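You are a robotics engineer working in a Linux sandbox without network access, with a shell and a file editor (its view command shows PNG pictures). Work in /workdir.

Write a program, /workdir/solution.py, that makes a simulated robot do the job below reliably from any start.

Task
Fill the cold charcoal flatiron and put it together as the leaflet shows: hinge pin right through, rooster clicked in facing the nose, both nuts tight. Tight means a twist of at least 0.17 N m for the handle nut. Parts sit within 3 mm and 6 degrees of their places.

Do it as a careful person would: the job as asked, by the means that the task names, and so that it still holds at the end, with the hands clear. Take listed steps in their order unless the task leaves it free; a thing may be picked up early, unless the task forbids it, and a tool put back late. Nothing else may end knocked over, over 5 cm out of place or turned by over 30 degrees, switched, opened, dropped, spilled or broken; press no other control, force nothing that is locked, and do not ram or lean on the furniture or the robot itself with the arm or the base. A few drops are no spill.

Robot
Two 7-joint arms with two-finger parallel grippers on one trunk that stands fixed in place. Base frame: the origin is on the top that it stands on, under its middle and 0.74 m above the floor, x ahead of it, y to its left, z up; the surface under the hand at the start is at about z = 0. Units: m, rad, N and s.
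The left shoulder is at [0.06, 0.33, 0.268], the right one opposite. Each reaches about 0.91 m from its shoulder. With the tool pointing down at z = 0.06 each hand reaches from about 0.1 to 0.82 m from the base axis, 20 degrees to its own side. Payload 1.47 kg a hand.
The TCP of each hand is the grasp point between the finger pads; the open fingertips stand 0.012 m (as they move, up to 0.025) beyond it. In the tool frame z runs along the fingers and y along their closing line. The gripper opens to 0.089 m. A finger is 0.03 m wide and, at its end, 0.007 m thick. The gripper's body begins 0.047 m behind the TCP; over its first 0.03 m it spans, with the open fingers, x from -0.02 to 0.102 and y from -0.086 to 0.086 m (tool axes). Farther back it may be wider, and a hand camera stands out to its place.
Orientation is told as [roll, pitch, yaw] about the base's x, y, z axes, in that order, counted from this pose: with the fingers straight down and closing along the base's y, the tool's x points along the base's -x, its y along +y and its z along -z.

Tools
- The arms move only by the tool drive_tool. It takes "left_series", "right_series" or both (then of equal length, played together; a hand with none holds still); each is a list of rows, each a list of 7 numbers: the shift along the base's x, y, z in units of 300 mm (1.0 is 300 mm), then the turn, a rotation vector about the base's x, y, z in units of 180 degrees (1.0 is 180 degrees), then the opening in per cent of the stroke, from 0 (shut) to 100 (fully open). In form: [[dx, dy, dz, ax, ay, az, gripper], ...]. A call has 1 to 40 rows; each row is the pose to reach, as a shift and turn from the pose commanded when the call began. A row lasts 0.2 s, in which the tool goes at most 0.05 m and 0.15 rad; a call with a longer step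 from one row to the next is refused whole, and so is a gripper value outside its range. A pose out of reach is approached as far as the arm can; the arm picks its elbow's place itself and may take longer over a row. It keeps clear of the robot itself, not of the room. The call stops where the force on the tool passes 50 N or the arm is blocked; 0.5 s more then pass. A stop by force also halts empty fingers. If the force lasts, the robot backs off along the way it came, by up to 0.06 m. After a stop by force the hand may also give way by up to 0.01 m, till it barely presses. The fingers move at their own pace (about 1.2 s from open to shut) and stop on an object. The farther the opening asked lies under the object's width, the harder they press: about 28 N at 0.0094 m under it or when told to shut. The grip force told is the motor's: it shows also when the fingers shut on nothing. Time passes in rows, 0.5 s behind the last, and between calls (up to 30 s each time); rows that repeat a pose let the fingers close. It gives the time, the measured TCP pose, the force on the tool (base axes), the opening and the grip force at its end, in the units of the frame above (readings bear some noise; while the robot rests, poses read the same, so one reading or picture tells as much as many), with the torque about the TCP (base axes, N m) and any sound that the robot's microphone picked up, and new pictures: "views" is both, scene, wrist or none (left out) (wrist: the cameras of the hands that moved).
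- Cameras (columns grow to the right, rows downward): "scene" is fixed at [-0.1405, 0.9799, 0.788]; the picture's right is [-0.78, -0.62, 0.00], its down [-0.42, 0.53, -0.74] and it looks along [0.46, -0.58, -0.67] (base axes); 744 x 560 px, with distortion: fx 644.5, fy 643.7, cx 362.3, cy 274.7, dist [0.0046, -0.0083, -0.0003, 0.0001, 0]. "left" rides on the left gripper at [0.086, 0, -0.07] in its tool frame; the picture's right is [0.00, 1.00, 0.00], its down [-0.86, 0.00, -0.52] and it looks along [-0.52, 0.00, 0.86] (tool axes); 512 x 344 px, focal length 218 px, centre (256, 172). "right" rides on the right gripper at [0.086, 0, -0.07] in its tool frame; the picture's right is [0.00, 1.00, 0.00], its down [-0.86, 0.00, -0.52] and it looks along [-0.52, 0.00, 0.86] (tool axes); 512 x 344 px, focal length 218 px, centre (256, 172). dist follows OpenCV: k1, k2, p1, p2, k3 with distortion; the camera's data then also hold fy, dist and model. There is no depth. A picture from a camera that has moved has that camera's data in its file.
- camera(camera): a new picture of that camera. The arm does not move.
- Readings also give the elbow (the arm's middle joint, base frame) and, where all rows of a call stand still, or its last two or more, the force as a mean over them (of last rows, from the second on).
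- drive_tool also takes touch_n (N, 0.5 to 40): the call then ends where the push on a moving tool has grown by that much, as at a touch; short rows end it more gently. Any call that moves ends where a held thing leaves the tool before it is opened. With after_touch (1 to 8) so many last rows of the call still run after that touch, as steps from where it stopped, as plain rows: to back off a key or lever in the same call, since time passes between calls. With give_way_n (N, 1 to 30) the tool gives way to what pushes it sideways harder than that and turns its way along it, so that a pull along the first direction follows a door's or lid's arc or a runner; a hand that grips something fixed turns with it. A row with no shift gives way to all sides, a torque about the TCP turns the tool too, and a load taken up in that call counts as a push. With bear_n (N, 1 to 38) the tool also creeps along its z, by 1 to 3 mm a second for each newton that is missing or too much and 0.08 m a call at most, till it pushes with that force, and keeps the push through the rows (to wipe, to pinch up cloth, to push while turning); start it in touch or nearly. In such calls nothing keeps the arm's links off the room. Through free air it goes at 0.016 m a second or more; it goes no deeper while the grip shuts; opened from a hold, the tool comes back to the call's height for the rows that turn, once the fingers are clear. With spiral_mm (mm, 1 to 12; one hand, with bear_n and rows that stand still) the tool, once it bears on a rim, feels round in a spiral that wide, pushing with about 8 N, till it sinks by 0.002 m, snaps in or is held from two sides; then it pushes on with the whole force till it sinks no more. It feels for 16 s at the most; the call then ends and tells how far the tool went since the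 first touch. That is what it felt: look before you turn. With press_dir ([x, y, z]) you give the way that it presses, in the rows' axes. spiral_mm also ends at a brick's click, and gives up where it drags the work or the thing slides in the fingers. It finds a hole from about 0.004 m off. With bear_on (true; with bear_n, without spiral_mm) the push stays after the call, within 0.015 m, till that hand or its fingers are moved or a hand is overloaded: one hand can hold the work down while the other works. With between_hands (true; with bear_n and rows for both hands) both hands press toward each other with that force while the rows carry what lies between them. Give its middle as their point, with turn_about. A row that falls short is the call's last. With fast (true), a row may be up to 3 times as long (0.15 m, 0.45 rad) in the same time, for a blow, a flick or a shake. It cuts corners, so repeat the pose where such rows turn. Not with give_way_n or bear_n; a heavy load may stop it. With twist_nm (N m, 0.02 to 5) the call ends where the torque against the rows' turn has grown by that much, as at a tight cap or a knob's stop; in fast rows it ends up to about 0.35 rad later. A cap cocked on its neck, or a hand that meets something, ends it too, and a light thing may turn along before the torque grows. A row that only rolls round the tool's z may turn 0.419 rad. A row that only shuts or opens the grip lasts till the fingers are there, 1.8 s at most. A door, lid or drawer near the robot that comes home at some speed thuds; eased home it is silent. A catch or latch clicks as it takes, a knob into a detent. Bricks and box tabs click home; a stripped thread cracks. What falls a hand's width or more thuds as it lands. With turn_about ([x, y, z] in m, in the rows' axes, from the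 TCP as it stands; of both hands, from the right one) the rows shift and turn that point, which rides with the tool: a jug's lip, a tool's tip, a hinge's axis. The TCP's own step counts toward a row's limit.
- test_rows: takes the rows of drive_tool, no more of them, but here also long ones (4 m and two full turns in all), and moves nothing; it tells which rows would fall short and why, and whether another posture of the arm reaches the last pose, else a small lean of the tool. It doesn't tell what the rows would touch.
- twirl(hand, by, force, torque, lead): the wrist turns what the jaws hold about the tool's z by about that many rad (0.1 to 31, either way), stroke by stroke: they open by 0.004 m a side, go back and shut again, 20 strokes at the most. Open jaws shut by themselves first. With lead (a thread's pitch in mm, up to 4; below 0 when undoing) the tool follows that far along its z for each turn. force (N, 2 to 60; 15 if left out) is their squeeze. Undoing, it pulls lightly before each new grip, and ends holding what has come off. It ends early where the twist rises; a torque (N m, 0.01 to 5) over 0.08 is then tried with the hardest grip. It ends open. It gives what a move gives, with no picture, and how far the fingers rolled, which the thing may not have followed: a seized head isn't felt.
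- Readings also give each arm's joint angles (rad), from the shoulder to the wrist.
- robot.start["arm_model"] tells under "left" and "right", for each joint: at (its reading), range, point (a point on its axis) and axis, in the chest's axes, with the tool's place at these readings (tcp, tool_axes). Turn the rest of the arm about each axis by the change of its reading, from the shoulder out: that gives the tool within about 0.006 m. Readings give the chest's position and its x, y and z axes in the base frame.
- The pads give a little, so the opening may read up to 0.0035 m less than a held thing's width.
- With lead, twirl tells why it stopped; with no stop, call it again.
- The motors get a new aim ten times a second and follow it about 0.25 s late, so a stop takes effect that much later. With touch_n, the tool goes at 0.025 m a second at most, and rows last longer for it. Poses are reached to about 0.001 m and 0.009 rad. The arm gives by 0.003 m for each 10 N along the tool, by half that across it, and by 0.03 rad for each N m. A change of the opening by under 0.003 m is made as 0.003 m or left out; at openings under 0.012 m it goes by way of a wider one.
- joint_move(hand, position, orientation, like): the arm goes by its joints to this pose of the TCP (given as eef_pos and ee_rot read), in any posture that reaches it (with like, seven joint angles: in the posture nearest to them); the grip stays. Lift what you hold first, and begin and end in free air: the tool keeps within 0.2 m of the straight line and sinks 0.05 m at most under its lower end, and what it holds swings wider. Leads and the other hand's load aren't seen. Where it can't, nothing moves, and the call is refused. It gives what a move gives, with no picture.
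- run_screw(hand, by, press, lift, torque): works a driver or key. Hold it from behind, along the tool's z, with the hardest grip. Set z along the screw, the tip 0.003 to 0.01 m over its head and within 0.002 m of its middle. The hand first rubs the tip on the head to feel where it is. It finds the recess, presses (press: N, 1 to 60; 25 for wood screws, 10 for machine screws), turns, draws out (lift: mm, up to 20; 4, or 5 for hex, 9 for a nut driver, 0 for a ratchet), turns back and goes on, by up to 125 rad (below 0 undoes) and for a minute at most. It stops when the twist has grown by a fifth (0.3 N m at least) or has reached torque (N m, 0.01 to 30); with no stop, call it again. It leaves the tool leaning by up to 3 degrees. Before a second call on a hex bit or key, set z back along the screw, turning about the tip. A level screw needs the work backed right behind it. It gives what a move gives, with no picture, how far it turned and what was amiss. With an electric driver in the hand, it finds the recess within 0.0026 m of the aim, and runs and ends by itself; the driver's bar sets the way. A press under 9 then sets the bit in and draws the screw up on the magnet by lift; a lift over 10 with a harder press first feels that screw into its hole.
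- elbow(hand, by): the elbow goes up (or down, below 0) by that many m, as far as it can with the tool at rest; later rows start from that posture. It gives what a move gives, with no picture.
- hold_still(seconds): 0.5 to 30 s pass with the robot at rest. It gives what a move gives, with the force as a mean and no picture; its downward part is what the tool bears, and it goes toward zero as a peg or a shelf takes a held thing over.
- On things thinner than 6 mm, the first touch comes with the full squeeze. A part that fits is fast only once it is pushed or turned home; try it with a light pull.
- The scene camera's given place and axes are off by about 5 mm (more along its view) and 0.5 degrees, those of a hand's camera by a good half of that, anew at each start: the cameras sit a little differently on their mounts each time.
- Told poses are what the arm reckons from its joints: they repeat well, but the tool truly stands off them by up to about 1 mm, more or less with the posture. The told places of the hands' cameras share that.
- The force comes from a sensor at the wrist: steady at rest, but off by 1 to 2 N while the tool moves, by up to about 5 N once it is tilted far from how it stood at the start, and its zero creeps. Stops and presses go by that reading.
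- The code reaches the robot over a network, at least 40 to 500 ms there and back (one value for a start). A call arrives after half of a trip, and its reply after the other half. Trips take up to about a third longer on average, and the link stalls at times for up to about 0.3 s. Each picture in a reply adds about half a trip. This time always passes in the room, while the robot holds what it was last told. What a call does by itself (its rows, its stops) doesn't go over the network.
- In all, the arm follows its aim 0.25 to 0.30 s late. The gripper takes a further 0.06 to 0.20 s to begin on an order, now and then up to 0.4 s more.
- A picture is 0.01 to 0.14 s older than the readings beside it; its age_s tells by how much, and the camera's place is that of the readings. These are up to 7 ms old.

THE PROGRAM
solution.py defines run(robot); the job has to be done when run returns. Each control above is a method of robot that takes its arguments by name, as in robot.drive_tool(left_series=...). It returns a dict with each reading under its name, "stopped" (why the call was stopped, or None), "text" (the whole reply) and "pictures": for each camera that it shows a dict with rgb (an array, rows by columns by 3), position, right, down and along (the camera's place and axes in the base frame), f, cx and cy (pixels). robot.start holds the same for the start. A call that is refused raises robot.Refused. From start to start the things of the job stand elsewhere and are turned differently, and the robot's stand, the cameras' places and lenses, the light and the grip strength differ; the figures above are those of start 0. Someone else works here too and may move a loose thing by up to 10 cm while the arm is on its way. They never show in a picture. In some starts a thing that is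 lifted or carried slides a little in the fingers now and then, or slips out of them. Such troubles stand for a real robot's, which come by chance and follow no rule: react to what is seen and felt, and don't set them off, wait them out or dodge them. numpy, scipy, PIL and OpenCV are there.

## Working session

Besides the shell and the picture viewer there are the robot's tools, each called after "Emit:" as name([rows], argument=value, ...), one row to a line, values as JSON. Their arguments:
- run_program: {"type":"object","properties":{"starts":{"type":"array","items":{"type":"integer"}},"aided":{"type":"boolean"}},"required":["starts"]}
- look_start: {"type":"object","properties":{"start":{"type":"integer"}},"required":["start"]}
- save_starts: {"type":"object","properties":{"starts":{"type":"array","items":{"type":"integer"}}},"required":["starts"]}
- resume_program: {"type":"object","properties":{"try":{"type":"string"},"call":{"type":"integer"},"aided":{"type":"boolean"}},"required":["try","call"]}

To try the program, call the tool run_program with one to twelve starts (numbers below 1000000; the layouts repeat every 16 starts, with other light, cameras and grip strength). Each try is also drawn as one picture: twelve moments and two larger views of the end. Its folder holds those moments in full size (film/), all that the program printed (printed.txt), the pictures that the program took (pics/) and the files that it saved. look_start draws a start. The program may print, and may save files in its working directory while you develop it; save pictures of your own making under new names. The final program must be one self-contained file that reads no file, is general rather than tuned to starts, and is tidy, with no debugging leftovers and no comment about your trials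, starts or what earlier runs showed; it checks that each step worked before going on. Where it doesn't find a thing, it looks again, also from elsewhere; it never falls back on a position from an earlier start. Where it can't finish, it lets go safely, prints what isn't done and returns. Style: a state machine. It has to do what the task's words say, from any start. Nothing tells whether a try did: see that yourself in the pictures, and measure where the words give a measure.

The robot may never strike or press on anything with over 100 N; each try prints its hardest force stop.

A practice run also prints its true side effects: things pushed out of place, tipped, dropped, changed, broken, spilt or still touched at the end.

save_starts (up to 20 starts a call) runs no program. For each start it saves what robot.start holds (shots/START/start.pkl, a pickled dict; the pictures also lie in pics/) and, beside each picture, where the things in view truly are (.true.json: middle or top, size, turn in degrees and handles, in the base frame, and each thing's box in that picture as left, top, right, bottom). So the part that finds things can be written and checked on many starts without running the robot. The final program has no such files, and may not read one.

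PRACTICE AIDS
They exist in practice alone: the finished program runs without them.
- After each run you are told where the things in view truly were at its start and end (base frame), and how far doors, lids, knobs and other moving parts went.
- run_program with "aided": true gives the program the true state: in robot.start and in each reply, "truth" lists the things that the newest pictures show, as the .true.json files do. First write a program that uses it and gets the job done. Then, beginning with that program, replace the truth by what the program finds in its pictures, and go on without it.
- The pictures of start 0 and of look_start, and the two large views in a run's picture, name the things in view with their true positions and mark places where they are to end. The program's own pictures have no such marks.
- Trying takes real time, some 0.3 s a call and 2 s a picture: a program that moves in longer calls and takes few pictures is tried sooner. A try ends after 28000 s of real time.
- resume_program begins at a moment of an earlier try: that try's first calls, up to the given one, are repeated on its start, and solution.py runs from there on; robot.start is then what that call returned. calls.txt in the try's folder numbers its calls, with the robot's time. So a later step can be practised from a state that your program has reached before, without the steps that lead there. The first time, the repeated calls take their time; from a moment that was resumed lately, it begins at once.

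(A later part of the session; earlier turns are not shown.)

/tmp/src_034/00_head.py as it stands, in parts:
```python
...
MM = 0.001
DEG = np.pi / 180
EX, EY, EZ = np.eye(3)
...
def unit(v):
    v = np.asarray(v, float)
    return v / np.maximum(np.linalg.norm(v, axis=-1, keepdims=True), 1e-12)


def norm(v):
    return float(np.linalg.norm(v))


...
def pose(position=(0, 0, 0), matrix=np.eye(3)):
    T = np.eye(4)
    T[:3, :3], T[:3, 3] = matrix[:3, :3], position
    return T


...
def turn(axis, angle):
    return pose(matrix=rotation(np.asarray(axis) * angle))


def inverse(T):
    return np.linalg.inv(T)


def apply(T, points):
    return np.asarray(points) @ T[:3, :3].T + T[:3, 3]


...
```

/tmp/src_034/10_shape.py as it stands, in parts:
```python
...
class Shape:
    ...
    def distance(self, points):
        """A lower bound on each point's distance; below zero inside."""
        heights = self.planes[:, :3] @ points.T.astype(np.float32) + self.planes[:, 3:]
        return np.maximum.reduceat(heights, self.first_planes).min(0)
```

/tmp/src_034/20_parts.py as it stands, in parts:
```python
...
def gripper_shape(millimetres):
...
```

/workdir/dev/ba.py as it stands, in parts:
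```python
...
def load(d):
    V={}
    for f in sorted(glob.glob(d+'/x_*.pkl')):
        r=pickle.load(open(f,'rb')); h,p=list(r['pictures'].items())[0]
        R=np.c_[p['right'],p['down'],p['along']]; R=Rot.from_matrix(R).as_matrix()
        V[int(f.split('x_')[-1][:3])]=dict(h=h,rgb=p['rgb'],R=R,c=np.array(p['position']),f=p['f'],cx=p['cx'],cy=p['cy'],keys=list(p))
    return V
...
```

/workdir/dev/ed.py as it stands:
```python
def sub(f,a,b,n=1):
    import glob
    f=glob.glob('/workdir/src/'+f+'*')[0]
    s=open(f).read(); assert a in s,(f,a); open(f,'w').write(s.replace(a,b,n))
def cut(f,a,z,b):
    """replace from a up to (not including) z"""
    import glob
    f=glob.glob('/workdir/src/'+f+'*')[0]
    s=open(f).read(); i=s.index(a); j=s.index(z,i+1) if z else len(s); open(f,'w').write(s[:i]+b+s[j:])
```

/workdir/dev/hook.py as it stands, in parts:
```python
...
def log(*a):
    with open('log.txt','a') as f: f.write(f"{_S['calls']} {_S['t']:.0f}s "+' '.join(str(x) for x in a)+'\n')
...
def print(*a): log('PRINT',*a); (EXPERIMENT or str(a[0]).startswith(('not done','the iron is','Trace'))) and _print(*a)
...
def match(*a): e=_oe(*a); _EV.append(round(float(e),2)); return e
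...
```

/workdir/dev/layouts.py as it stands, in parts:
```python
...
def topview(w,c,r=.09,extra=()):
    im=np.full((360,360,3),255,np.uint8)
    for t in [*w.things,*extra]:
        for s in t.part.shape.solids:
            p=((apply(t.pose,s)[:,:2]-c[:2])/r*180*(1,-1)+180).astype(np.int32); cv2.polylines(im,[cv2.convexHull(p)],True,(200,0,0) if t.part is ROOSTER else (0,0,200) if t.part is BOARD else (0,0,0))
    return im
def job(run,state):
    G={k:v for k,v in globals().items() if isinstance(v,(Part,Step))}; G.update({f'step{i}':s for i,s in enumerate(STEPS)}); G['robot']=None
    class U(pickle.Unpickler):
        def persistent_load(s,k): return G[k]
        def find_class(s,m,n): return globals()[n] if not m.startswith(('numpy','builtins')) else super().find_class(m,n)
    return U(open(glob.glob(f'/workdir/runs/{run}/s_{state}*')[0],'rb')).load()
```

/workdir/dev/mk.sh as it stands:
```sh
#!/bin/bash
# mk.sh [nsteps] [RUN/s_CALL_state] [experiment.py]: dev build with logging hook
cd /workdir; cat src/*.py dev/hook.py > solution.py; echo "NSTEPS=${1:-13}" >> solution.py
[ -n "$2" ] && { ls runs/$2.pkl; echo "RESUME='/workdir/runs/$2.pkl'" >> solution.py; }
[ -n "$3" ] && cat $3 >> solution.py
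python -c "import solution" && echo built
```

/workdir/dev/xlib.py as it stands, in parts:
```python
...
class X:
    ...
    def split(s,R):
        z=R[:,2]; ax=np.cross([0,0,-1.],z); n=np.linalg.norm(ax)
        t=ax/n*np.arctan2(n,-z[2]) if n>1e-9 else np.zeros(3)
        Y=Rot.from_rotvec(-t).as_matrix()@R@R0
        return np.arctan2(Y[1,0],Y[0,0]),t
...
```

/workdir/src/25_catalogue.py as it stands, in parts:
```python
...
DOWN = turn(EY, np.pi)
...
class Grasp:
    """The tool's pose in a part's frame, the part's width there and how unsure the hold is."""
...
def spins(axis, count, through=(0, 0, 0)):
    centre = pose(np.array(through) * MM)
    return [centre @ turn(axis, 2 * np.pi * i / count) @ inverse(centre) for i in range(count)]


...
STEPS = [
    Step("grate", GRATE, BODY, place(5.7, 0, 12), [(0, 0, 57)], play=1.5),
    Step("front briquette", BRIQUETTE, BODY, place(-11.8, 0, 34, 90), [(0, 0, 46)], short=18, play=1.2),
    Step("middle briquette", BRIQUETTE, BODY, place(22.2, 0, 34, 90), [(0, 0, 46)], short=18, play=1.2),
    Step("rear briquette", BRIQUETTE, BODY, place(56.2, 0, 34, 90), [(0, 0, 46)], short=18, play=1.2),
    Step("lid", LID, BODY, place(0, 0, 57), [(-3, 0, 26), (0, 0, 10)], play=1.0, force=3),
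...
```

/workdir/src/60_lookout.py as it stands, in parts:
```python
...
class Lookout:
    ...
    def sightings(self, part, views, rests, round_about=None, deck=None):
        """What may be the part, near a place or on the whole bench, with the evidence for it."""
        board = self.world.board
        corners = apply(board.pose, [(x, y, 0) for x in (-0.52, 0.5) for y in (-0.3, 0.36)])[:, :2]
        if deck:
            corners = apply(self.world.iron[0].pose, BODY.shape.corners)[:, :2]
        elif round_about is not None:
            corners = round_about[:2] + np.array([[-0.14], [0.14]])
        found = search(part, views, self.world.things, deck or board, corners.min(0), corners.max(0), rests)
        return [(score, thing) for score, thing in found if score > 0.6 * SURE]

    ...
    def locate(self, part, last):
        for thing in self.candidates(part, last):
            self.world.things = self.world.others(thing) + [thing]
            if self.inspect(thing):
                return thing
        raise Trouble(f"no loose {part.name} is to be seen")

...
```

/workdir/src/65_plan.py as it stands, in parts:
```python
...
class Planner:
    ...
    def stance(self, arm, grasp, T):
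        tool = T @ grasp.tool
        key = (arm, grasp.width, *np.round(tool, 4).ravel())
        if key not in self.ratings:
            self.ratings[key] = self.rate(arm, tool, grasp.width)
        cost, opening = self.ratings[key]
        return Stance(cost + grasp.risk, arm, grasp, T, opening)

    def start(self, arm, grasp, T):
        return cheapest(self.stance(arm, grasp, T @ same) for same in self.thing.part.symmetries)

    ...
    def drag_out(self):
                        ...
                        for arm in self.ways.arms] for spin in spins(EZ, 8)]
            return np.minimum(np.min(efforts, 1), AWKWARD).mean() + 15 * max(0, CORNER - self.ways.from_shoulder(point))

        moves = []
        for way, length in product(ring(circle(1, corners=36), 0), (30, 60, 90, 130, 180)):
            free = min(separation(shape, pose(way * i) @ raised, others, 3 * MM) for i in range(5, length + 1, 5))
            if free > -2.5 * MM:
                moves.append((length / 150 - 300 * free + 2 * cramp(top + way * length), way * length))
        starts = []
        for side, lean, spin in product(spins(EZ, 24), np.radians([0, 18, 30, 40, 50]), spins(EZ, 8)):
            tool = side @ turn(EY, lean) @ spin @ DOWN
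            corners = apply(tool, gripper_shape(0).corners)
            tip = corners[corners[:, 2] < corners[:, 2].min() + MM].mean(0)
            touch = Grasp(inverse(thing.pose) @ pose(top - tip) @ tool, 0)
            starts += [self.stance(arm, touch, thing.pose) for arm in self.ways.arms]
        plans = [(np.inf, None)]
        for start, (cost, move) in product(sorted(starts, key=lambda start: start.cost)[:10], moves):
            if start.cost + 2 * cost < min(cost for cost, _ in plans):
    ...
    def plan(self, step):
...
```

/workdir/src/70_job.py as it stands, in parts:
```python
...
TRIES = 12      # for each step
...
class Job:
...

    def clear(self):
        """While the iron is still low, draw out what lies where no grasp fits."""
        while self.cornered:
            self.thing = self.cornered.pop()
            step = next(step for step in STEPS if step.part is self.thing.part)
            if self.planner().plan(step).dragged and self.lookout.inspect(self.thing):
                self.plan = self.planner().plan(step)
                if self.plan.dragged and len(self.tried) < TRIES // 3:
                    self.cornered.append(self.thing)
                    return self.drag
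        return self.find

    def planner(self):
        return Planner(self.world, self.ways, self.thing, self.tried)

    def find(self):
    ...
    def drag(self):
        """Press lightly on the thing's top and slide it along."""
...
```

```bash
cd /workdir && cat > /tmp/t1.py <<'EOF'
exec(open('/workdir/dev/layouts.py').read())
import re
np.set_printoptions(precision=2,suppress=True)
for f in sorted(glob.glob('/workdir/runs/03[457]*/s_*_drag.pkl')):
    run=f.split('/')[-2]; st=f.split('/s_')[1]; j=job(run,st); p=j.plan
    if p.step: continue
    T=p.start.pose@p.start.grasp.tool; c=int(st.split('_')[0]); th=j.thing
    L=open(f'/workdir/runs/{run}/log.txt').read().split('\n')
    v=[int(m.group(2)) for l in L if (m:=re.match(r'(\d+) \d+s +v(\d+)',l)) and int(m.group(1))>c][0]
    goal=apply(p.end.pose,th.part.shape.middle); res=None
    for n in range(v+1,v+60):
        try: t=[t for t in pickle.load(open(f'/workdir/runs/{run}/w_{n:03d}.pkl','rb'))['truth'] if KIND.get(t['name']) is th.part and min(norm(t['centre']-goal),norm(t['centre']-th.middle))<.08]
        except FileNotFoundError: break
        if t: res=min(norm(x['centre']-goal) for x in t); break
    print(run,c,th.part.name,'x,y,z vertical comps',T[2,:3],'len',round(norm(goal-th.middle)*1000),'dir in tool',unit(goal-th.middle)@T[:3,:3],'miss',res and round(res*1000))
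EOF
python /tmp/t1.py
```

```text
034_start22 588 rooster x,y,z vertical comps [-0.54 -0.54 -0.64] len 180 dir in tool [ 0.62  0.26 -0.74] miss 9
034_start22 96 rooster x,y,z vertical comps [-0.    0.64 -0.77] len 180 dir in tool [-0.   -0.77 -0.64] miss 180
034_start25 100 briquette x,y,z vertical comps [ 0.35  0.35 -0.87] len 180 dir in tool [ 0.52 -0.84 -0.13] miss 133
035_start38 80 rooster x,y,z vertical comps [-0.    0.64 -0.77] len 180 dir in tool [-0.   -0.77 -0.64] miss 179
035_start41 100 briquette x,y,z vertical comps [ 0.35  0.35 -0.87] len 180 dir in tool [ 0.52 -0.84 -0.13] miss 1
037_start38 534 rooster x,y,z vertical comps [-0.54 -0.54 -0.64] len 180 dir in tool [ 0.62  0.26 -0.74] miss 8
037_start38 72 rooster x,y,z vertical comps [-0.    0.64 -0.77] len 180 dir in tool [-0.   -0.77 -0.64] miss 180
037_start54 517 rooster x,y,z vertical comps [-0.54 -0.54 -0.64] len 180 dir in tool [ 0.62  0.26 -0.74] miss 181
037_start54 621 rooster x,y,z vertical comps [-0.    0.64 -0.77] len 180 dir in tool [-0.   -0.77 -0.64] miss 180
037_start54 730 rooster x,y,z vertical comps [-0.    0.77 -0.64] len 180 dir in tool [-0.   -0.64 -0.77] miss 180
037_start54 839 rooster x,y,z vertical comps [-0.    0.64 -0.77] len 180 dir in tool [-0.   -0.77 -0.64] miss 181
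037_start54 84 rooster x,y,z vertical comps [-0.    0.64 -0.77] len 180 dir in tool [-0.   -0.77 -0.64] miss 180
037_start54 944 rooster x,y,z vertical comps [-0.45 -0.45 -0.77] len 180 dir in tool [ 0.71  0.34 -0.62] miss 182
```

```bash
cd /workdir && cat > /tmp/t1.py <<'EOF'
exec(open('/workdir/dev/layouts.py').read())
np.set_printoptions(precision=2,suppress=True)
ims=[]
for run,st in (('037_start54','84_drag'),('037_start54','517_drag'),('034_start25','100_drag')):
    j=job(run,st); w,y,thing=j.world,j.ways,j.thing; j.tried=[]; P=j.planner(); shape=thing.part.shape
    plumb = apply(thing.pose, shape.centre) + np.arange(30)[:, None] * MM * EZ
    top = plumb[np.argmax(shape.distance(apply(inverse(thing.pose), plumb)) > 0)]
    R=[]
    for (i,side), lean, sp in product(enumerate(spins(EZ, 36)), [0,10, 18, 30, 40, 50,58], (0,180)):
        tool = side @ turn(EY, lean*DEG) @ turn(EZ,sp*DEG) @ DOWN
        corners = apply(tool, gripper_shape(0).corners); tip = corners[corners[:, 2] < corners[:, 2].min() + MM].mean(0)
        touch = Grasp(inverse(thing.pose) @ pose(top - tip) @ tool, 0)
        for arm in y.arms: R.append((round(float(P.stance(arm,touch,thing.pose).cost),1),arm.hand,i*10,lean,sp))
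    print(run,st,sorted(R)[:8]); ims.append(topview(w,thing.middle,.2))
cv2.imwrite('/tmp/a.png',np.hstack([ims[0],ims[2]]))
EOF
python /tmp/t1.py
```

```text
037_start54 84_drag [(4.3, 'left', 250, 50, 0), (5.6, 'left', 240, 58, 0), (5.9, 'left', 250, 58, 0), (6.9, 'left', 340, 18, 180), (8.4, 'left', 350, 18, 180), (inf, 'left', 0, 0, 0), (inf, 'left', 0, 0, 180), (inf, 'left', 0, 10, 0)]
037_start54 517_drag [(5.6, 'left', 240, 58, 0), (6.1, 'left', 250, 50, 0), (6.2, 'left', 250, 58, 0), (inf, 'left', 0, 0, 0), (inf, 'left', 0, 0, 180), (inf, 'left', 0, 10, 0), (inf, 'left', 0, 10, 180), (inf, 'left', 0, 18, 0)]
034_start25 100_drag [(0.7, 'left', 0, 30, 180), (0.7, 'left', 340, 30, 180), (0.7, 'left', 350, 30, 180), (1.0, 'left', 50, 40, 180), (1.0, 'left', 60, 40, 180), (1.1, 'left', 50, 30, 180), (1.1, 'left', 60, 40, 0), (1.1, 'left', 70, 40, 180)]
```

View /tmp/a.png

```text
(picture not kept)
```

```bash
cd /workdir && cat > /tmp/e.py <<'EOF'
exec(open('/workdir/dev/ed.py').read())
sub('65','''        starts = []
        for side, lean, spin in product(spins(EZ, 24), np.radians([0, 18, 30, 40, 50]), spins(EZ, 8)):''','''        starts = []     # only the pads' edges have grip enough, not the fingers' backs
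        for side, lean, spin in product(spins(EZ, 48), np.radians([0, 18, 30, 40, 50, 58]), spins(EZ, 2)):''')
cut('70','    def clear(self):','    def planner','''    def clear(self):
        """While the iron is still low, draw out what lies where no grasp fits."""
        while self.cornered:
            self.thing = self.cornered.pop()
            step = next(step for step in STEPS if step.part is self.thing.part)
            if self.tried or self.planner().plan(step).dragged:
                self.thing = self.lookout.locate(step.part, self.thing)
                self.plan = self.planner().plan(step)
                if self.plan.dragged and len(self.tried) < TRIES // 3:
                    self.cornered.append(self.thing)
                    return self.drag
            self.tried = []
        return self.find

''')
sub('60','corners = round_about[:2] + np.array([[-0.14], [0.14]])','corners = round_about[:2] + np.array([[-0.19], [0.19]])')
EOF
grep -q "pads' edges" src/65_plan.py || python /tmp/e.py; cat > /tmp/x.py <<'EOF'
def EXPERIMENT(j):
    j.tried=[]; j.plan=j.planner().plan(STEPS[6]); j.drag()
    for _ in range(2):
        s=j.clear()
        if s.__name__!='drag': break
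        s()
EOF
dev/mk.sh 13 037_start54/s_84_drag /tmp/x.py
```

```text
runs/037_start54/s_84_drag.pkl
built
```

Emit:
resume_program(try="037_start54", call=84, aided=true)

```text
start 54: the program ran to its end; ended at 173 s after 0 calls; force stops 0; side effects: none; picture: runs/038_start54/film.png
truly, at the start (base frame, m): fire grate middle [0.21, 0.502, 0.027], turned 42.0 degrees; charcoal briquette middle [0.381, 0.629, 0.021], turned 57.0 degrees; charcoal briquette middle [0.252, 0.655, 0.021], turned -105.0 degrees; charcoal briquette middle [0.415, 0.482, 0.021], turned -35.0 degrees; flatiron lid middle [0.218, -0.026, 0.061], turned -102.0 degrees; hinge pin middle [0.372, 0.145, 0.026], turned -90.0 degrees; heat shield middle [0.409, 0.268, 0.015], turned 85.0 degrees; wooden handle middle [0.541, 0.008, 0.011], turned -163.0 degrees; rooster latch middle [0.161, 0.289, 0.017], turned 50.0 degrees; handle nut middle [0.415, 0.067, 0.016], turned -108.0 degrees; handle nut middle [0.402, 0.012, 0.016], turned -80.0 degrees; charcoal flatiron leaflet middle [0.577, 0.382, 0.133], turned -90.0 degrees; charcoal flatiron work board middle [0.292, 0.3, 0.017], turned -90.0 degrees; flatiron body middle [0.242, 0.299, 0.05], turned -90.0 degrees
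truly, at the end (base frame, m): fire grate middle [0.21, 0.502, 0.027], turned 42.0 degrees; charcoal briquette middle [0.381, 0.629, 0.021], turned 57.0 degrees; charcoal briquette middle [0.252, 0.655, 0.021], turned -105.0 degrees; charcoal briquette middle [0.415, 0.482, 0.021], turned -35.0 degrees; flatiron lid middle [0.218, -0.026, 0.061], turned -102.0 degrees; hinge pin middle [0.372, 0.145, 0.026], turned -90.0 degrees; heat shield middle [0.409, 0.268, 0.015], turned 85.0 degrees; wooden handle middle [0.541, 0.008, 0.011], turned -163.0 degrees; rooster latch middle [0.161, 0.289, 0.017], turned 50.0 degrees; handle nut middle [0.415, 0.067, 0.016], turned -108.0 degrees; handle nut middle [0.402, 0.012, 0.016], turned -80.0 degrees; flatiron body middle [0.242, 0.299, 0.05], turned -90.0 degrees; charcoal flatiron work board middle [0.292, 0.3, 0.017], turned -90.0 degrees; charcoal flatiron leaflet middle [0.577, 0.382, 0.133], turned -90.0 degrees
                                                  ~~~~~~^^^^^^
  File "solution.py", line 2207, in _state
    with open(f"s_{_S['calls']}_{n}.pkl",'wb') as f: _P(f).dump(s)
                                                     ~~~~~~~~~~^^^
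AttributeError: Can't get local object 'run.<locals>.first'
```

```bash
cd /workdir; ls; wc -l src/*.py; cat dev/mk.sh; cat dev/hook.py; cat /tmp/x.py
```

```text
data
dev
pics
runs
shots
solution.py
src
start0
    88 src/00_head.py
   138 src/10_shape.py
   166 src/20_parts.py
   147 src/25_catalogue.py
   229 src/30_view.py
   160 src/35_find.py
    93 src/40_kin.py
   111 src/45_world.py
   138 src/50_arm.py
   180 src/55_ways.py
   193 src/60_lookout.py
   175 src/65_plan.py
   315 src/70_job.py
  2133 total
#!/bin/bash
# mk.sh [nsteps] [RUN/s_CALL_state] [experiment.py]: dev build with logging hook
cd /workdir; cat src/*.py dev/hook.py > solution.py; echo "NSTEPS=${1:-13}" >> solution.py
[ -n "$2" ] && { ls runs/$2.pkl; echo "RESUME='/workdir/runs/$2.pkl'" >> solution.py; }
[ -n "$3" ] && cat $3 >> solution.py
python -c "import solution" && echo built


# ---------------- dev hook ----------------
import pickle as _pk, time as _tm, traceback as _tb
np.set_printoptions(precision=1,suppress=True,linewidth=200)
cv2.setNumThreads(1)
_S=dict(n=0,calls=0,truth=[],t=0,job=None); _LOG=[]
_NAMES={'grate':'fire grate','briquette':'charcoal briquette','lid':'flatiron lid','hinge pin':'hinge pin','heat shield':'heat shield','handle':'wooden handle','rooster':'rooster latch','nut':'handle nut','body':'flatiron body','board':'charcoal flatiron work board'}
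def log(*a):
    with open('log.txt','a') as f: f.write(f"{_S['calls']} {_S['t']:.0f}s "+' '.join(str(x) for x in a)+'\n')
_print=print
def print(*a): log('PRINT',*a); (EXPERIMENT or str(a[0]).startswith(('not done','the iron is','Trace'))) and _print(*a)
def _tr(th):
    c=[t for t in _S['truth'] if t['name']==_NAMES.get(th.part.name)]
    if not c: return ''
    t=min(c,key=lambda t:norm(t['centre']-th.middle)); return f"TRUE d={(th.middle-t['centre'])*1000} yaw {heading(th.pose)/DEG:.0f}/{t['yaw']:.0f} tilt {np.degrees(np.arccos(min(1,th.pose[2,2]))):.0f}/{t['tilt']}"
def _g(A,B,F=None):
    g=gap(A,B); R=np.eye(3) if F is None else F[:3,:3]; return f"{g[:3]@R*1000}{g[3:]@R/DEG}"
class _Rob:
    def __init__(s,r): s.r=r; s.start=r.start; s.Refused=r.Refused
    def __getattr__(s,k):
        def f(**kw):
            try: r=getattr(s.r,k)(**kw)
            except s.r.Refused as e: log('REFUSED',k,e); raise
            _S['calls']+=1
            if _S['calls']>MAXCALLS: raise RuntimeError('watchdog')
            _S['t']=r.get('time',_S['t'])
            if k=='camera': _S['truth']=r.get('truth',[])
            ex=[l for l in r['text'].split('\n') if l.startswith(('heard','stopped','fingers rolled')) or 'out of reach' in l]
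            if ex and k!='test_rows':
                h=kw.get('hand') or ('left' if 'left_series' in kw else 'right')
                log('   ',k,'; '.join(ex).replace("the force on the tool changed by as much as was asked; the commanded pose now lies on the row's line, as far along as the tool got",'touch').replace('out of reach, approached as far as the arm can','OOR')[:150],'F',r.get(h+'_force'),'z',r.get(h+'_eef_pos',[0]*3)[2],'w',r.get(h+'_grip_width'),*([r.get(h+'_joint angles')] if 'reach' in r['text'] else []))
            if k=='test_rows' and 'short' in r['text']: log('    rows short',r['text'][-160:].replace('\n',' '))
            return r
        return f
def _wrap(C,name,after=None,before=None):
    o=getattr(C,name)
    def f(s,*a,**k):
        b=before and before(s,*a,**k)
        try: r=o(s,*a,**k)
        except Trouble as e:
            if not hasattr(e,'logged') and _S.get('last')!=(_S['calls'],str(e)): e.logged=1; _S['last']=(_S['calls'],str(e)); log('TROUBLE',name,e,_ev())
            raise
        after and after(s,b,r,*a,**k); return r
    f.__name__=name; setattr(C,name,f)
def _snap(s,b,v):
    _S['n']+=1; w=_S['job'].world
    _pk.dump(dict(pic=dict(rgb=cv2.imencode('.png',v.rgb)[1],f=v.focal,cx=v.centre[0]+.5,cy=v.centre[1]+.5),tool=s.tool,width=s.width,hand=s.hand,mount=s.mount,truth=_S['truth'],q=s.posture,things=[(t.part.name,t.pose,t in w.iron,t is s.load) for t in w.things]),open(f"w_{_S['n']:03d}.pkl",'wb'))
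_wrap(Arm,'look',_snap)
_EV=[]; _oe=match
def match(*a): e=_oe(*a); _EV.append(round(float(e),2)); return e
def _ev(n=2): return _EV[-n:]
_wrap(Lookout,'see_load',lambda s,b,r,arm,v:log(f"  v{_S['n']} load",_ev(3),_g(b,arm.hold),'w',arm.width,_tr(arm.load)),lambda s,arm,v:arm.hold)
_wrap(Lookout,'see_guide',lambda s,b,r,g,v:log(f"  v{_S['n']} guide",_ev(),_g(b,g.pose,b),_tr(g)),lambda s,g,v:g.pose)
_wrap(Lookout,'in_place',lambda s,b,r,t,v:log(f"  v{_S['n']} in_place",r,_EV[b[1]:],_g(b[0],t.pose),_tr(t)),lambda s,t,v:(t.pose,len(_EV)))
_wrap(Lookout,'inspect',lambda s,b,r,t:log(f"  v{_S['n']} inspect",t.part.name,r,max(_EV[b:]),t.middle*1000,_tr(t)),lambda s,t:len(_EV))
_wrap(Lookout,'see_fitted',lambda s,b,r,t,st,h:log(f"  v{_S['n']} FITTED",st.name,r,_EV[b+2:b+5],len(_EV)-b>5 and max(_EV[b+5:]),_g(s.world.seat(st),t.pose,s.world.iron[0].pose),_tr(t)),lambda s,*a:len(_EV))
_wrap(Lookout,'survey',lambda s,b,r:log('  survey',[(t.part.name[:5],*(t.middle[:2]*1000).round().astype(int).tolist()) for t in s.world.things[1:]],[_g(CAMERA_MOUNT,a.mount) for a in s.ways.arms]))
_wrap(Planner,'plan',lambda s,b,p,st:p.start.arm and log('  plan',p.start.arm.hand,p.step and p.step.name,'DRAG'*p.dragged,f"{p.start.cost:.1f}+{p.end.cost:.1f} open {p.start.opening*1000:.0f},{p.end.opening*1000:.0f} lean {np.degrees(np.arccos(min(1,-(p.start.pose@p.start.grasp.tool)[2,2]))):.0f} cpu {_tm.process_time()-b:.0f}",'' if p.step else p.end.pose[:3,3]*1000),lambda s,st:_tm.process_time())
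_wrap(Ways,'travel'); _wrap(Job,'line_up',lambda *a:_S.update(lu=_S['calls']))
_wrap(Arm,'twirl',lambda s,b,r,by:log('    tw',s.posture.round(2).tolist(),(s.tool[:3,3]*1000)))
_wrap(Arm,'grip',lambda s,b,r,o:o or log('   shut to',s.width))
_wrap(Job,'feel_in',lambda s,b,r,arm,st,gate,end,c:log('  IN' if r else '  NOTIN',st.name,gate,'calls',_S['calls']-_S['lu'],_g(s.world.seat(st),arm.load.pose,s.world.iron[0].pose),'F',arm.force),lambda s,*a:_S['calls'])
_G={k:v for k,v in globals().items() if isinstance(v,(Part,Step))}; _G.update({f'step{i}':s for i,s in enumerate(STEPS)})
class _P(_pk.Pickler):
    def persistent_id(s,o): return 'robot' if isinstance(o,_Rob) else next((k for k,v in _G.items() if v is o),None) if isinstance(o,(Part,Step)) else None
class _U(_pk.Unpickler):
    def persistent_load(s,k): return _G[k]
    def find_class(s,m,n): return globals()[n] if m==__name__ else super().find_class(m,n)
def _state(s,n):
    log(n.upper(),s.steps[0].name if s.steps else '',f'cpu {_tm.process_time():.0f}')
    import sys,types
    m=sys.modules.setdefault(__name__,types.ModuleType(__name__)); m.__dict__.update({k:v for k,v in globals().items() if isinstance(v,type)})
    with open(f"s_{_S['calls']}_{n}.pkl",'wb') as f: _P(f).dump(s)
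for _n in 'survey clear find choose pick lift lay_down insert push_home click tighten release recover finish drag'.split():
    if hasattr(Job,_n): _wrap(Job,_n,None,lambda s,_n=_n:_state(s,_n))
RESUME=EXPERIMENT=None; MAXCALLS=1600
def run(robot):
    _G['robot']=_Rob(robot)
    j=_S['job']=Job(_G['robot']); j.steps=j.steps[:NSTEPS]
    try:
        if RESUME:
            j.__dict__.update(_U(open(RESUME,'rb')).load().__dict__); _,c,n=RESUME.split('/')[-1][:-4].split('_',2); _S['calls']=int(c)
            j.steps=j.steps if NSTEPS>11 else [x for x in j.steps if STEPS.index(x)<NSTEPS]
            def first(): del j.survey; return getattr(j,n)
            j.survey=first
        EXPERIMENT(j) if EXPERIMENT else j.run()
    except Exception: log(_tb.format_exc()); _print(_tb.format_exc()[-300:])
def EXPERIMENT(j):
    j.tried=[]; j.plan=j.planner().plan(STEPS[6]); j.drag()
    for _ in range(2):
        s=j.clear()
        if s.__name__!='drag': break
        s()
```

```bash
cd /workdir; cat src/70_job.py | head -520
```

```text
# --------------------------------------------------------------------------
# The job as a state machine
# --------------------------------------------------------------------------

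TRIES = 12      # for each step
CREEP = 0.007   # m a second, where a part may meet its seat
STROKE = 2.3    # rad by which a nut is turned in one go
FEELING = np.r_[[(0, 0)], circle(1, corners=6), circle(2, corners=12), circle(3, corners=16)]


def standoff(part, grasp):
    """How far the tool has to draw back for its fingertips to be clear of the part."""
    depth = fingertip(grasp.width) - apply(inverse(grasp.tool), part.shape.corners)[:, 2].min()
    return float(np.clip(depth + 15 * MM, 0.035, 0.085))


class Job:
    """Each state does one thing and returns the next state; any Trouble leads to recover.

    survey -> clear -> find -> choose -> pick -> lift -> insert [-> push_home | click | tighten] -> release -> find
                                                      -> lay_down -> release -> find
                                      -> drag -> clear
                                      -> advance -> find | finish
    """

    def __init__(self, robot):
        self.robot, self.world = robot, World()
        self.ways = Ways(robot, self.world)
        self.lookout = Lookout(self.world, self.ways)
        self.steps = STEPS + [step for step in STEPS if step.part in (PIN, ROOSTER)]    # these get a last look
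        self.fitted, self.cornered = {}, []
        self.thing = self.plan = None
        self.felt_home = False      # the part has gone in all the way, has clicked or has got tight
        self.troubles, self.tried = 0, []

    def run(self):
        state = self.survey
        while state:
            try:
                state = state()
            except (Trouble, self.robot.Refused) as trouble:
                print(f"{state.__name__}: {trouble}")
                self.troubles += 1
                state = self.recover if self.troubles < TRIES and self.lookout.misses < 4 else self.finish

    def survey(self):
        self.lookout.survey()
        self.cornered = [thing for thing in self.world.things
                         if thing.part.holds and self.ways.from_shoulder(thing.middle) < CORNER]
        return self.clear

    def clear(self):
        """While the iron is still low, draw out what lies where no grasp fits."""
        while self.cornered:
            self.thing = self.cornered.pop()
            step = next(step for step in STEPS if step.part is self.thing.part)
            if self.tried or self.planner().plan(step).dragged:
                self.thing = self.lookout.locate(step.part, self.thing)
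                self.plan = self.planner().plan(step)
                if self.plan.dragged and len(self.tried) < TRIES // 3:
                    self.cornered.append(self.thing)
                    return self.drag
            self.tried = []
        return self.find

    def planner(self):
        return Planner(self.world, self.ways, self.thing, self.tried)

    def find(self):
        """Look for the step's part: on the iron if it was last there, else wherever it lies."""
        step, thing = self.steps[0], self.thing
        if self.world.shifted:
            self.lookout.find_again()
        if not (thing in self.world.loose(step.part) and self.world.on_iron(thing)
                and self.lookout.see_fitted(thing, step, self.felt_home)):
            self.felt_home = False
            self.thing = self.lookout.locate(step.part, thing)
        return self.choose

    def choose(self):
        """Judge whether the step is done, and if it is not, how to go about it."""
        thing, part, on_iron = self.thing, self.thing.part, self.world.on_iron(self.thing)
        if on_iron and part in (BRIQUETTE, NUT):
            self.steps.sort(key=lambda step: self.world.misfit(thing, step)[0] if step.part is part else np.inf)
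        step = self.steps[0]
        aside, left, turned = self.world.misfit(thing, step)
        if part is PIN and aside < 4 * MM and norm(turned) < 8 * DEG:      # its holes keep it in line
            thing.pose, aside, turned = self.world.seat(step, step.back(left)), 0, np.zeros(3)
        error = max(np.hypot(aside, left) / (3 * MM), norm(turned) / (6 * DEG))     # in shares of what is allowed
        fussy = part in (BRIQUETTE, PIN) and len(self.tried) < TRIES // 2
        if error < (0.55 if fussy else 0.9) and (self.felt_home or part not in (ROOSTER, NUT)):
            return self.advance
        if len(self.tried) >= TRIES:
            return self.finish
        if part is BRIQUETTE and on_iron and left < 0.03:
            self.plan = self.planner().centre(step)
        elif on_iron and aside < 6 * MM and norm(turned[:2] if part is ROOSTER else turned) < 20 * DEG:
            self.plan = self.planner().go_on(step)
        else:
            self.plan = self.planner().plan(step)
        if self.plan.cost == np.inf:
            self.lookout.misses += 1
            raise Trouble(f"the {part.name} cannot be grasped where it lies")
        return self.drag if self.plan.dragged else self.pick

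    def advance(self):
        self.world.iron.append(self.thing)
        self.fitted[self.steps.pop(0)] = self.thing
        self.troubles, self.tried, self.lookout.misses = 0, [], 0
        if not self.steps:
            return self.finish
        self.thing = self.fitted.get(self.steps[0])
        self.felt_home = self.thing is not None
        self.world.iron = [thing for thing in self.world.iron if thing is not self.thing]
        return self.find

    def approach(self, opening):
        """Bring the fingers up to the thing, make sure that it is still there, and tell where they belong."""
        thing, arm, grasp = self.thing, self.plan.start.arm, self.plan.start.grasp
        tool = self.plan.start.pose @ grasp.tool
        relative = inverse(thing.pose) @ tool
        self.tried.append(tool)
        arm.grip(opening)
        self.ways.travel(arm, tool @ shift(z=-standoff(thing.part, grasp)), tool)
        if not self.lookout.in_place(thing, [arm.look()]):
            raise Trouble(f"the {thing.part.name} is not where it was")
        return thing.pose @ relative

    def drag(self):
        """Press lightly on the thing's top and slide it along."""
        start, arm = self.plan.start, self.plan.start.arm
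        tool = self.approach(start.grasp.width)
        move = self.plan.end.pose @ start.grasp.tool @ inverse(tool)
        if not arm.can_follow([tool, *between(tool, move @ tool, 0.05), shift(z=6 * MM) @ move @ tool]):
            raise Trouble(f"the arm has no room to slide the {self.thing.part.name}")
        if arm.steer(shift(z=6 * MM) @ tool, 0.018, touch_n=3):
            arm.slide(-12 * MM * EZ, CREEP, touch_n=2)
        arm.slide(-1.5 * MM * EZ, 0.01)
        goal = move @ arm.aim
        # Going too far and back again leaves the grate, which a briquette drags along, in its middle.
        if arm.line(pose(1.8 * MM * unit((goal - arm.aim)[:3, 3])) @ goal, 0.01, touch_n=9):
            arm.line(goal, 0.005)
        self.thing.pose = self.plan.end.pose
        arm.slide(6 * MM * EZ, 0.04)
        arm.withdraw(arm.aim @ shift(z=-0.03))
        return self.clear

    def pick(self):
        thing, start = self.thing, self.plan.start
        arm, grasp = start.arm, start.grasp
        tool = self.approach(start.opening)
        self.felt_home = False
        if not arm.steer(tool, 0.018, touch_n=3.5):
            if apart(arm.tool, tool) > 3 * MM:
                raise Trouble(f"the fingers met something on their way to the {thing.part.name}")
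            arm.slide(1.5 * MM * EZ, 0.02)
        arm.grip(0)
        if abs(arm.width - grasp.width) > 2.8 * MM:
            arm.grip(start.opening)
            raise Trouble(f"the fingers did not close on the {thing.part.name}")
        off_centre = (inverse(arm.tool) @ tool)[:3, 3] * (1, 0, 1)
        arm.load, arm.hold = thing, pose(off_centre) @ inverse(grasp.tool)
        thing.pose = arm.tool @ arm.hold
        return self.fastening(self.lift) if self.plan.begun else self.lift

    def fastening(self, otherwise):
        return {PIN: self.push_home, ROOSTER: self.click, NUT: self.tighten}.get(self.thing.part, otherwise)

    def lift(self):
        """Lift the load free, or draw it back the way it has come in."""
        arm, thing, step = self.plan.start.arm, self.thing, self.plan.step
        if self.plan.begun:
            goals = [self.world.seat(step, gate) @ inverse(arm.hold) for gate in step.gates[::-1]
                     if step.depth(gate) > self.world.misfit(thing, step)[1]]
        else:
            sunk = max(-lowest(each.part.shape, DOWN @ each.pose) for each in self.world.iron) - lowest(
                thing.part.shape, thing.pose) if self.world.on_iron(thing) else 0
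            goals = [shift(z=max(0.03, sunk + 0.01)) @ arm.aim]
        if not all(arm.line(goal, 0.025, touch_n=12) for goal in goals) and arm.reply["stopped"]:
            arm.load = None
            arm.grip(self.plan.start.opening)
            raise Trouble(f"the {thing.part.name} does not come free")
        self.lookout.see_load(arm, arm.look())
        return self.insert if step else self.lay_down

    def lay_down(self):
        arm, spot = self.plan.end.arm, self.plan.end.pose
        self.ways.travel(arm, shift(z=0.03) @ spot @ inverse(arm.hold), spot @ inverse(arm.hold))
        arm.line(shift(z=-6 * MM) @ spot @ inverse(arm.hold), 0.01, touch_n=3)
        return self.release

    def insert(self):
        arm, step = self.plan.end.arm, self.plan.step
        self.ways.travel(arm, shift(z=0.02) @ self.world.seat(step, step.gates[0]) @ inverse(arm.hold),
                         self.world.seat(step) @ inverse(arm.hold))
        for gate, end in zip(step.gates, [*map(step.depth, step.gates[1:]), step.short * MM]):
            if not any(self.feel_in(arm, step, gate, end, count) for count in (3, 7, 26)):
                raise Trouble(f"the {step.part.name} does not go in")
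        return self.release if step.guide is BOARD else self.fastening(self.release)

    def line_up(self, arm, step, gate):
        """Hold the load at a gate, going by pictures that show both it and its guide."""
        for _ in range(4):
            view = arm.look()
            self.lookout.see_load(arm, view)
            self.lookout.see_guide(self.world.guide(step), [view])
            tool = self.world.seat(step, gate) @ inverse(arm.hold)
            if apart(arm.tool, tool) < 1.2 * MM:
                return
            arm.steer(tool, 0.015, touch_n=4)

    def feel_in(self, arm, step, gate, end, count):
        """Move the load on from a gate; where it catches, try a little aside. Tells whether it went in."""
        self.line_up(arm, step, gate)
        lined_up = self.world.seat(step, gate) @ inverse(arm.hold)
        axes = self.world.guide(step).pose[:3, :3]
        way = axes @ step.way
        sideways = np.array([np.cross(way, axes[:, 0]), axes[:, 0]])

        def gone():
            return (arm.tool - lined_up)[:3, 3] @ way

        spots, hint, calm, deepest = list(FEELING * step.play * MM), np.zeros(2), arm.force, 0
        for _ in range(count):
            aside = spots.pop(np.argmin([norm(spot - hint) + 0.3 * norm(spot) for spot in spots]))
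            arm.steer(pose(way * gone() + aside @ sideways) @ lined_up, 0.01)
            arm.slide(way * (step.depth(gate) - gone() - end + 1.5 * MM), CREEP, touch_n=step.force)
            if step.depth(gate) - gone() < end + 2.5 * MM:
                return True
            pushed = sideways @ (arm.force - calm)
            hint = aside + unit(pushed) * step.play * MM if norm(pushed) > 0.9 else 0.5 * hint
            deepest = max(deepest, gone())
            arm.slide(way * min(0, deepest - 2.5 * MM - gone()), 0.02)
        arm.steer(lined_up, 0.015)
        return False

    def push_home(self):
        """Push the pin on till its head meets the ear; if it sticks before that, draw it back."""
        arm, step = self.plan.end.arm, self.plan.step
        way = self.world.guide(step).pose[:3, :3] @ step.way
        arm.slide(-1.5 * MM * way, 0.01)
        arm.slide((self.world.misfit(self.thing, step)[1] + 5 * MM) * way, CREEP / 2, touch_n=3.5)
        return self.lift if self.plan.begun and self.world.misfit(self.thing, step)[1] > 5 * MM else self.release

    def click(self):
        """Press the rooster home; if it is not heard to snap in, try it with a light pull."""
        arm, snapped = self.plan.end.arm, False
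        if self.plan.begun:
            arm.steer(pose(self.thing.pose[:3, 3], self.world.seat(self.plan.step)) @ inverse(arm.hold), 0.03)
        top = arm.aim
        while not snapped and arm.force[2] < 42 and (top - arm.aim)[2, 3] < 0.024 and arm.slide(-2 * MM * EZ, 0.005):
            snapped = "snap" in arm.reply["text"]
        arm.slide(EZ * (arm.tool - arm.aim)[2, 3], 0.02)
        if not snapped:
            if arm.slide(6 * MM * EZ, 0.003, touch_n=2.5):
                raise Trouble("the rooster has not clicked in")
            arm.slide(-MM * EZ, 0.01)
        return self.release

    def tighten(self):
        """Run the nut down its stud till it is tight, in strokes that keep the camera off the robot."""
        arm, stud = self.plan.end.arm, self.thing.pose[:3, 3]
        arm.load = None
        spot = np.r_[stud[:2], self.world.seat(self.plan.step)[2, 3] + 5.5 * MM + fingertip(arm.width)]
        outward = pose(spot) @ turn(EZ, heading(arm.tool @ DOWN) - arm.posture[6]) @ DOWN
        arm.grip(0.034)
        arm.steer(outward, 0.1)
        for _ in range(26):
            arm.steer(outward @ turn(EZ, -STROKE / 2), 0.1)
            if arm.twirl(STROKE):
                return self.release
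            arm.grip(0.034)
        raise Trouble("the nut does not get tight")

    def release(self):
        end, step = self.plan.end, self.plan.step
        end.arm.load = None
        end.arm.grip(max(end.opening, end.grasp.width + 6 * MM) if step else end.opening)
        if step:
            self.thing.pose, self.felt_home = self.world.seat(step), True
        end.arm.withdraw(end.arm.aim @ shift(z=-standoff(self.thing.part, end.grasp)))
        return self.find

    def recover(self):
        """Back out into free air, lay down what is held, and begin the step anew."""
        for arm in self.ways.arms:
            if arm.haven is not None:
                arm.withdraw(pose(arm.haven[:3, 3], arm.aim))
            if arm.load:
                start = self.plan.start
                aloft = self.world.on_iron(Thing(arm.load.part, start.pose))
                self.plan = aloft and self.planner().lay_out(start, self.steps[0]) or Plan(start, start)
                return self.lay_down
        return self.survey if self.world.unseen else self.clear

    def finish(self):
        """Set down what is still held, take the hands away and tell what is not done."""
        for arm in self.ways.arms:
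            try:
                if arm.load:
                    arm.slide(-EZ * arm.tool[2, 3], 0.015, touch_n=3)
                    arm.load = None
                    arm.grip(arm.width + 6 * MM)
                    arm.withdraw(arm.aim @ shift(z=-0.06))
                self.ways.park(arm)
            except (Trouble, self.robot.Refused) as trouble:
                print(f"the {arm.hand} arm is not parked: {trouble}")
        undone = ", ".join(dict.fromkeys(step.name for step in self.steps))
        print(f"not done: {undone}" if undone else "the iron is put together")


def run(robot):
    Job(robot).run()
```

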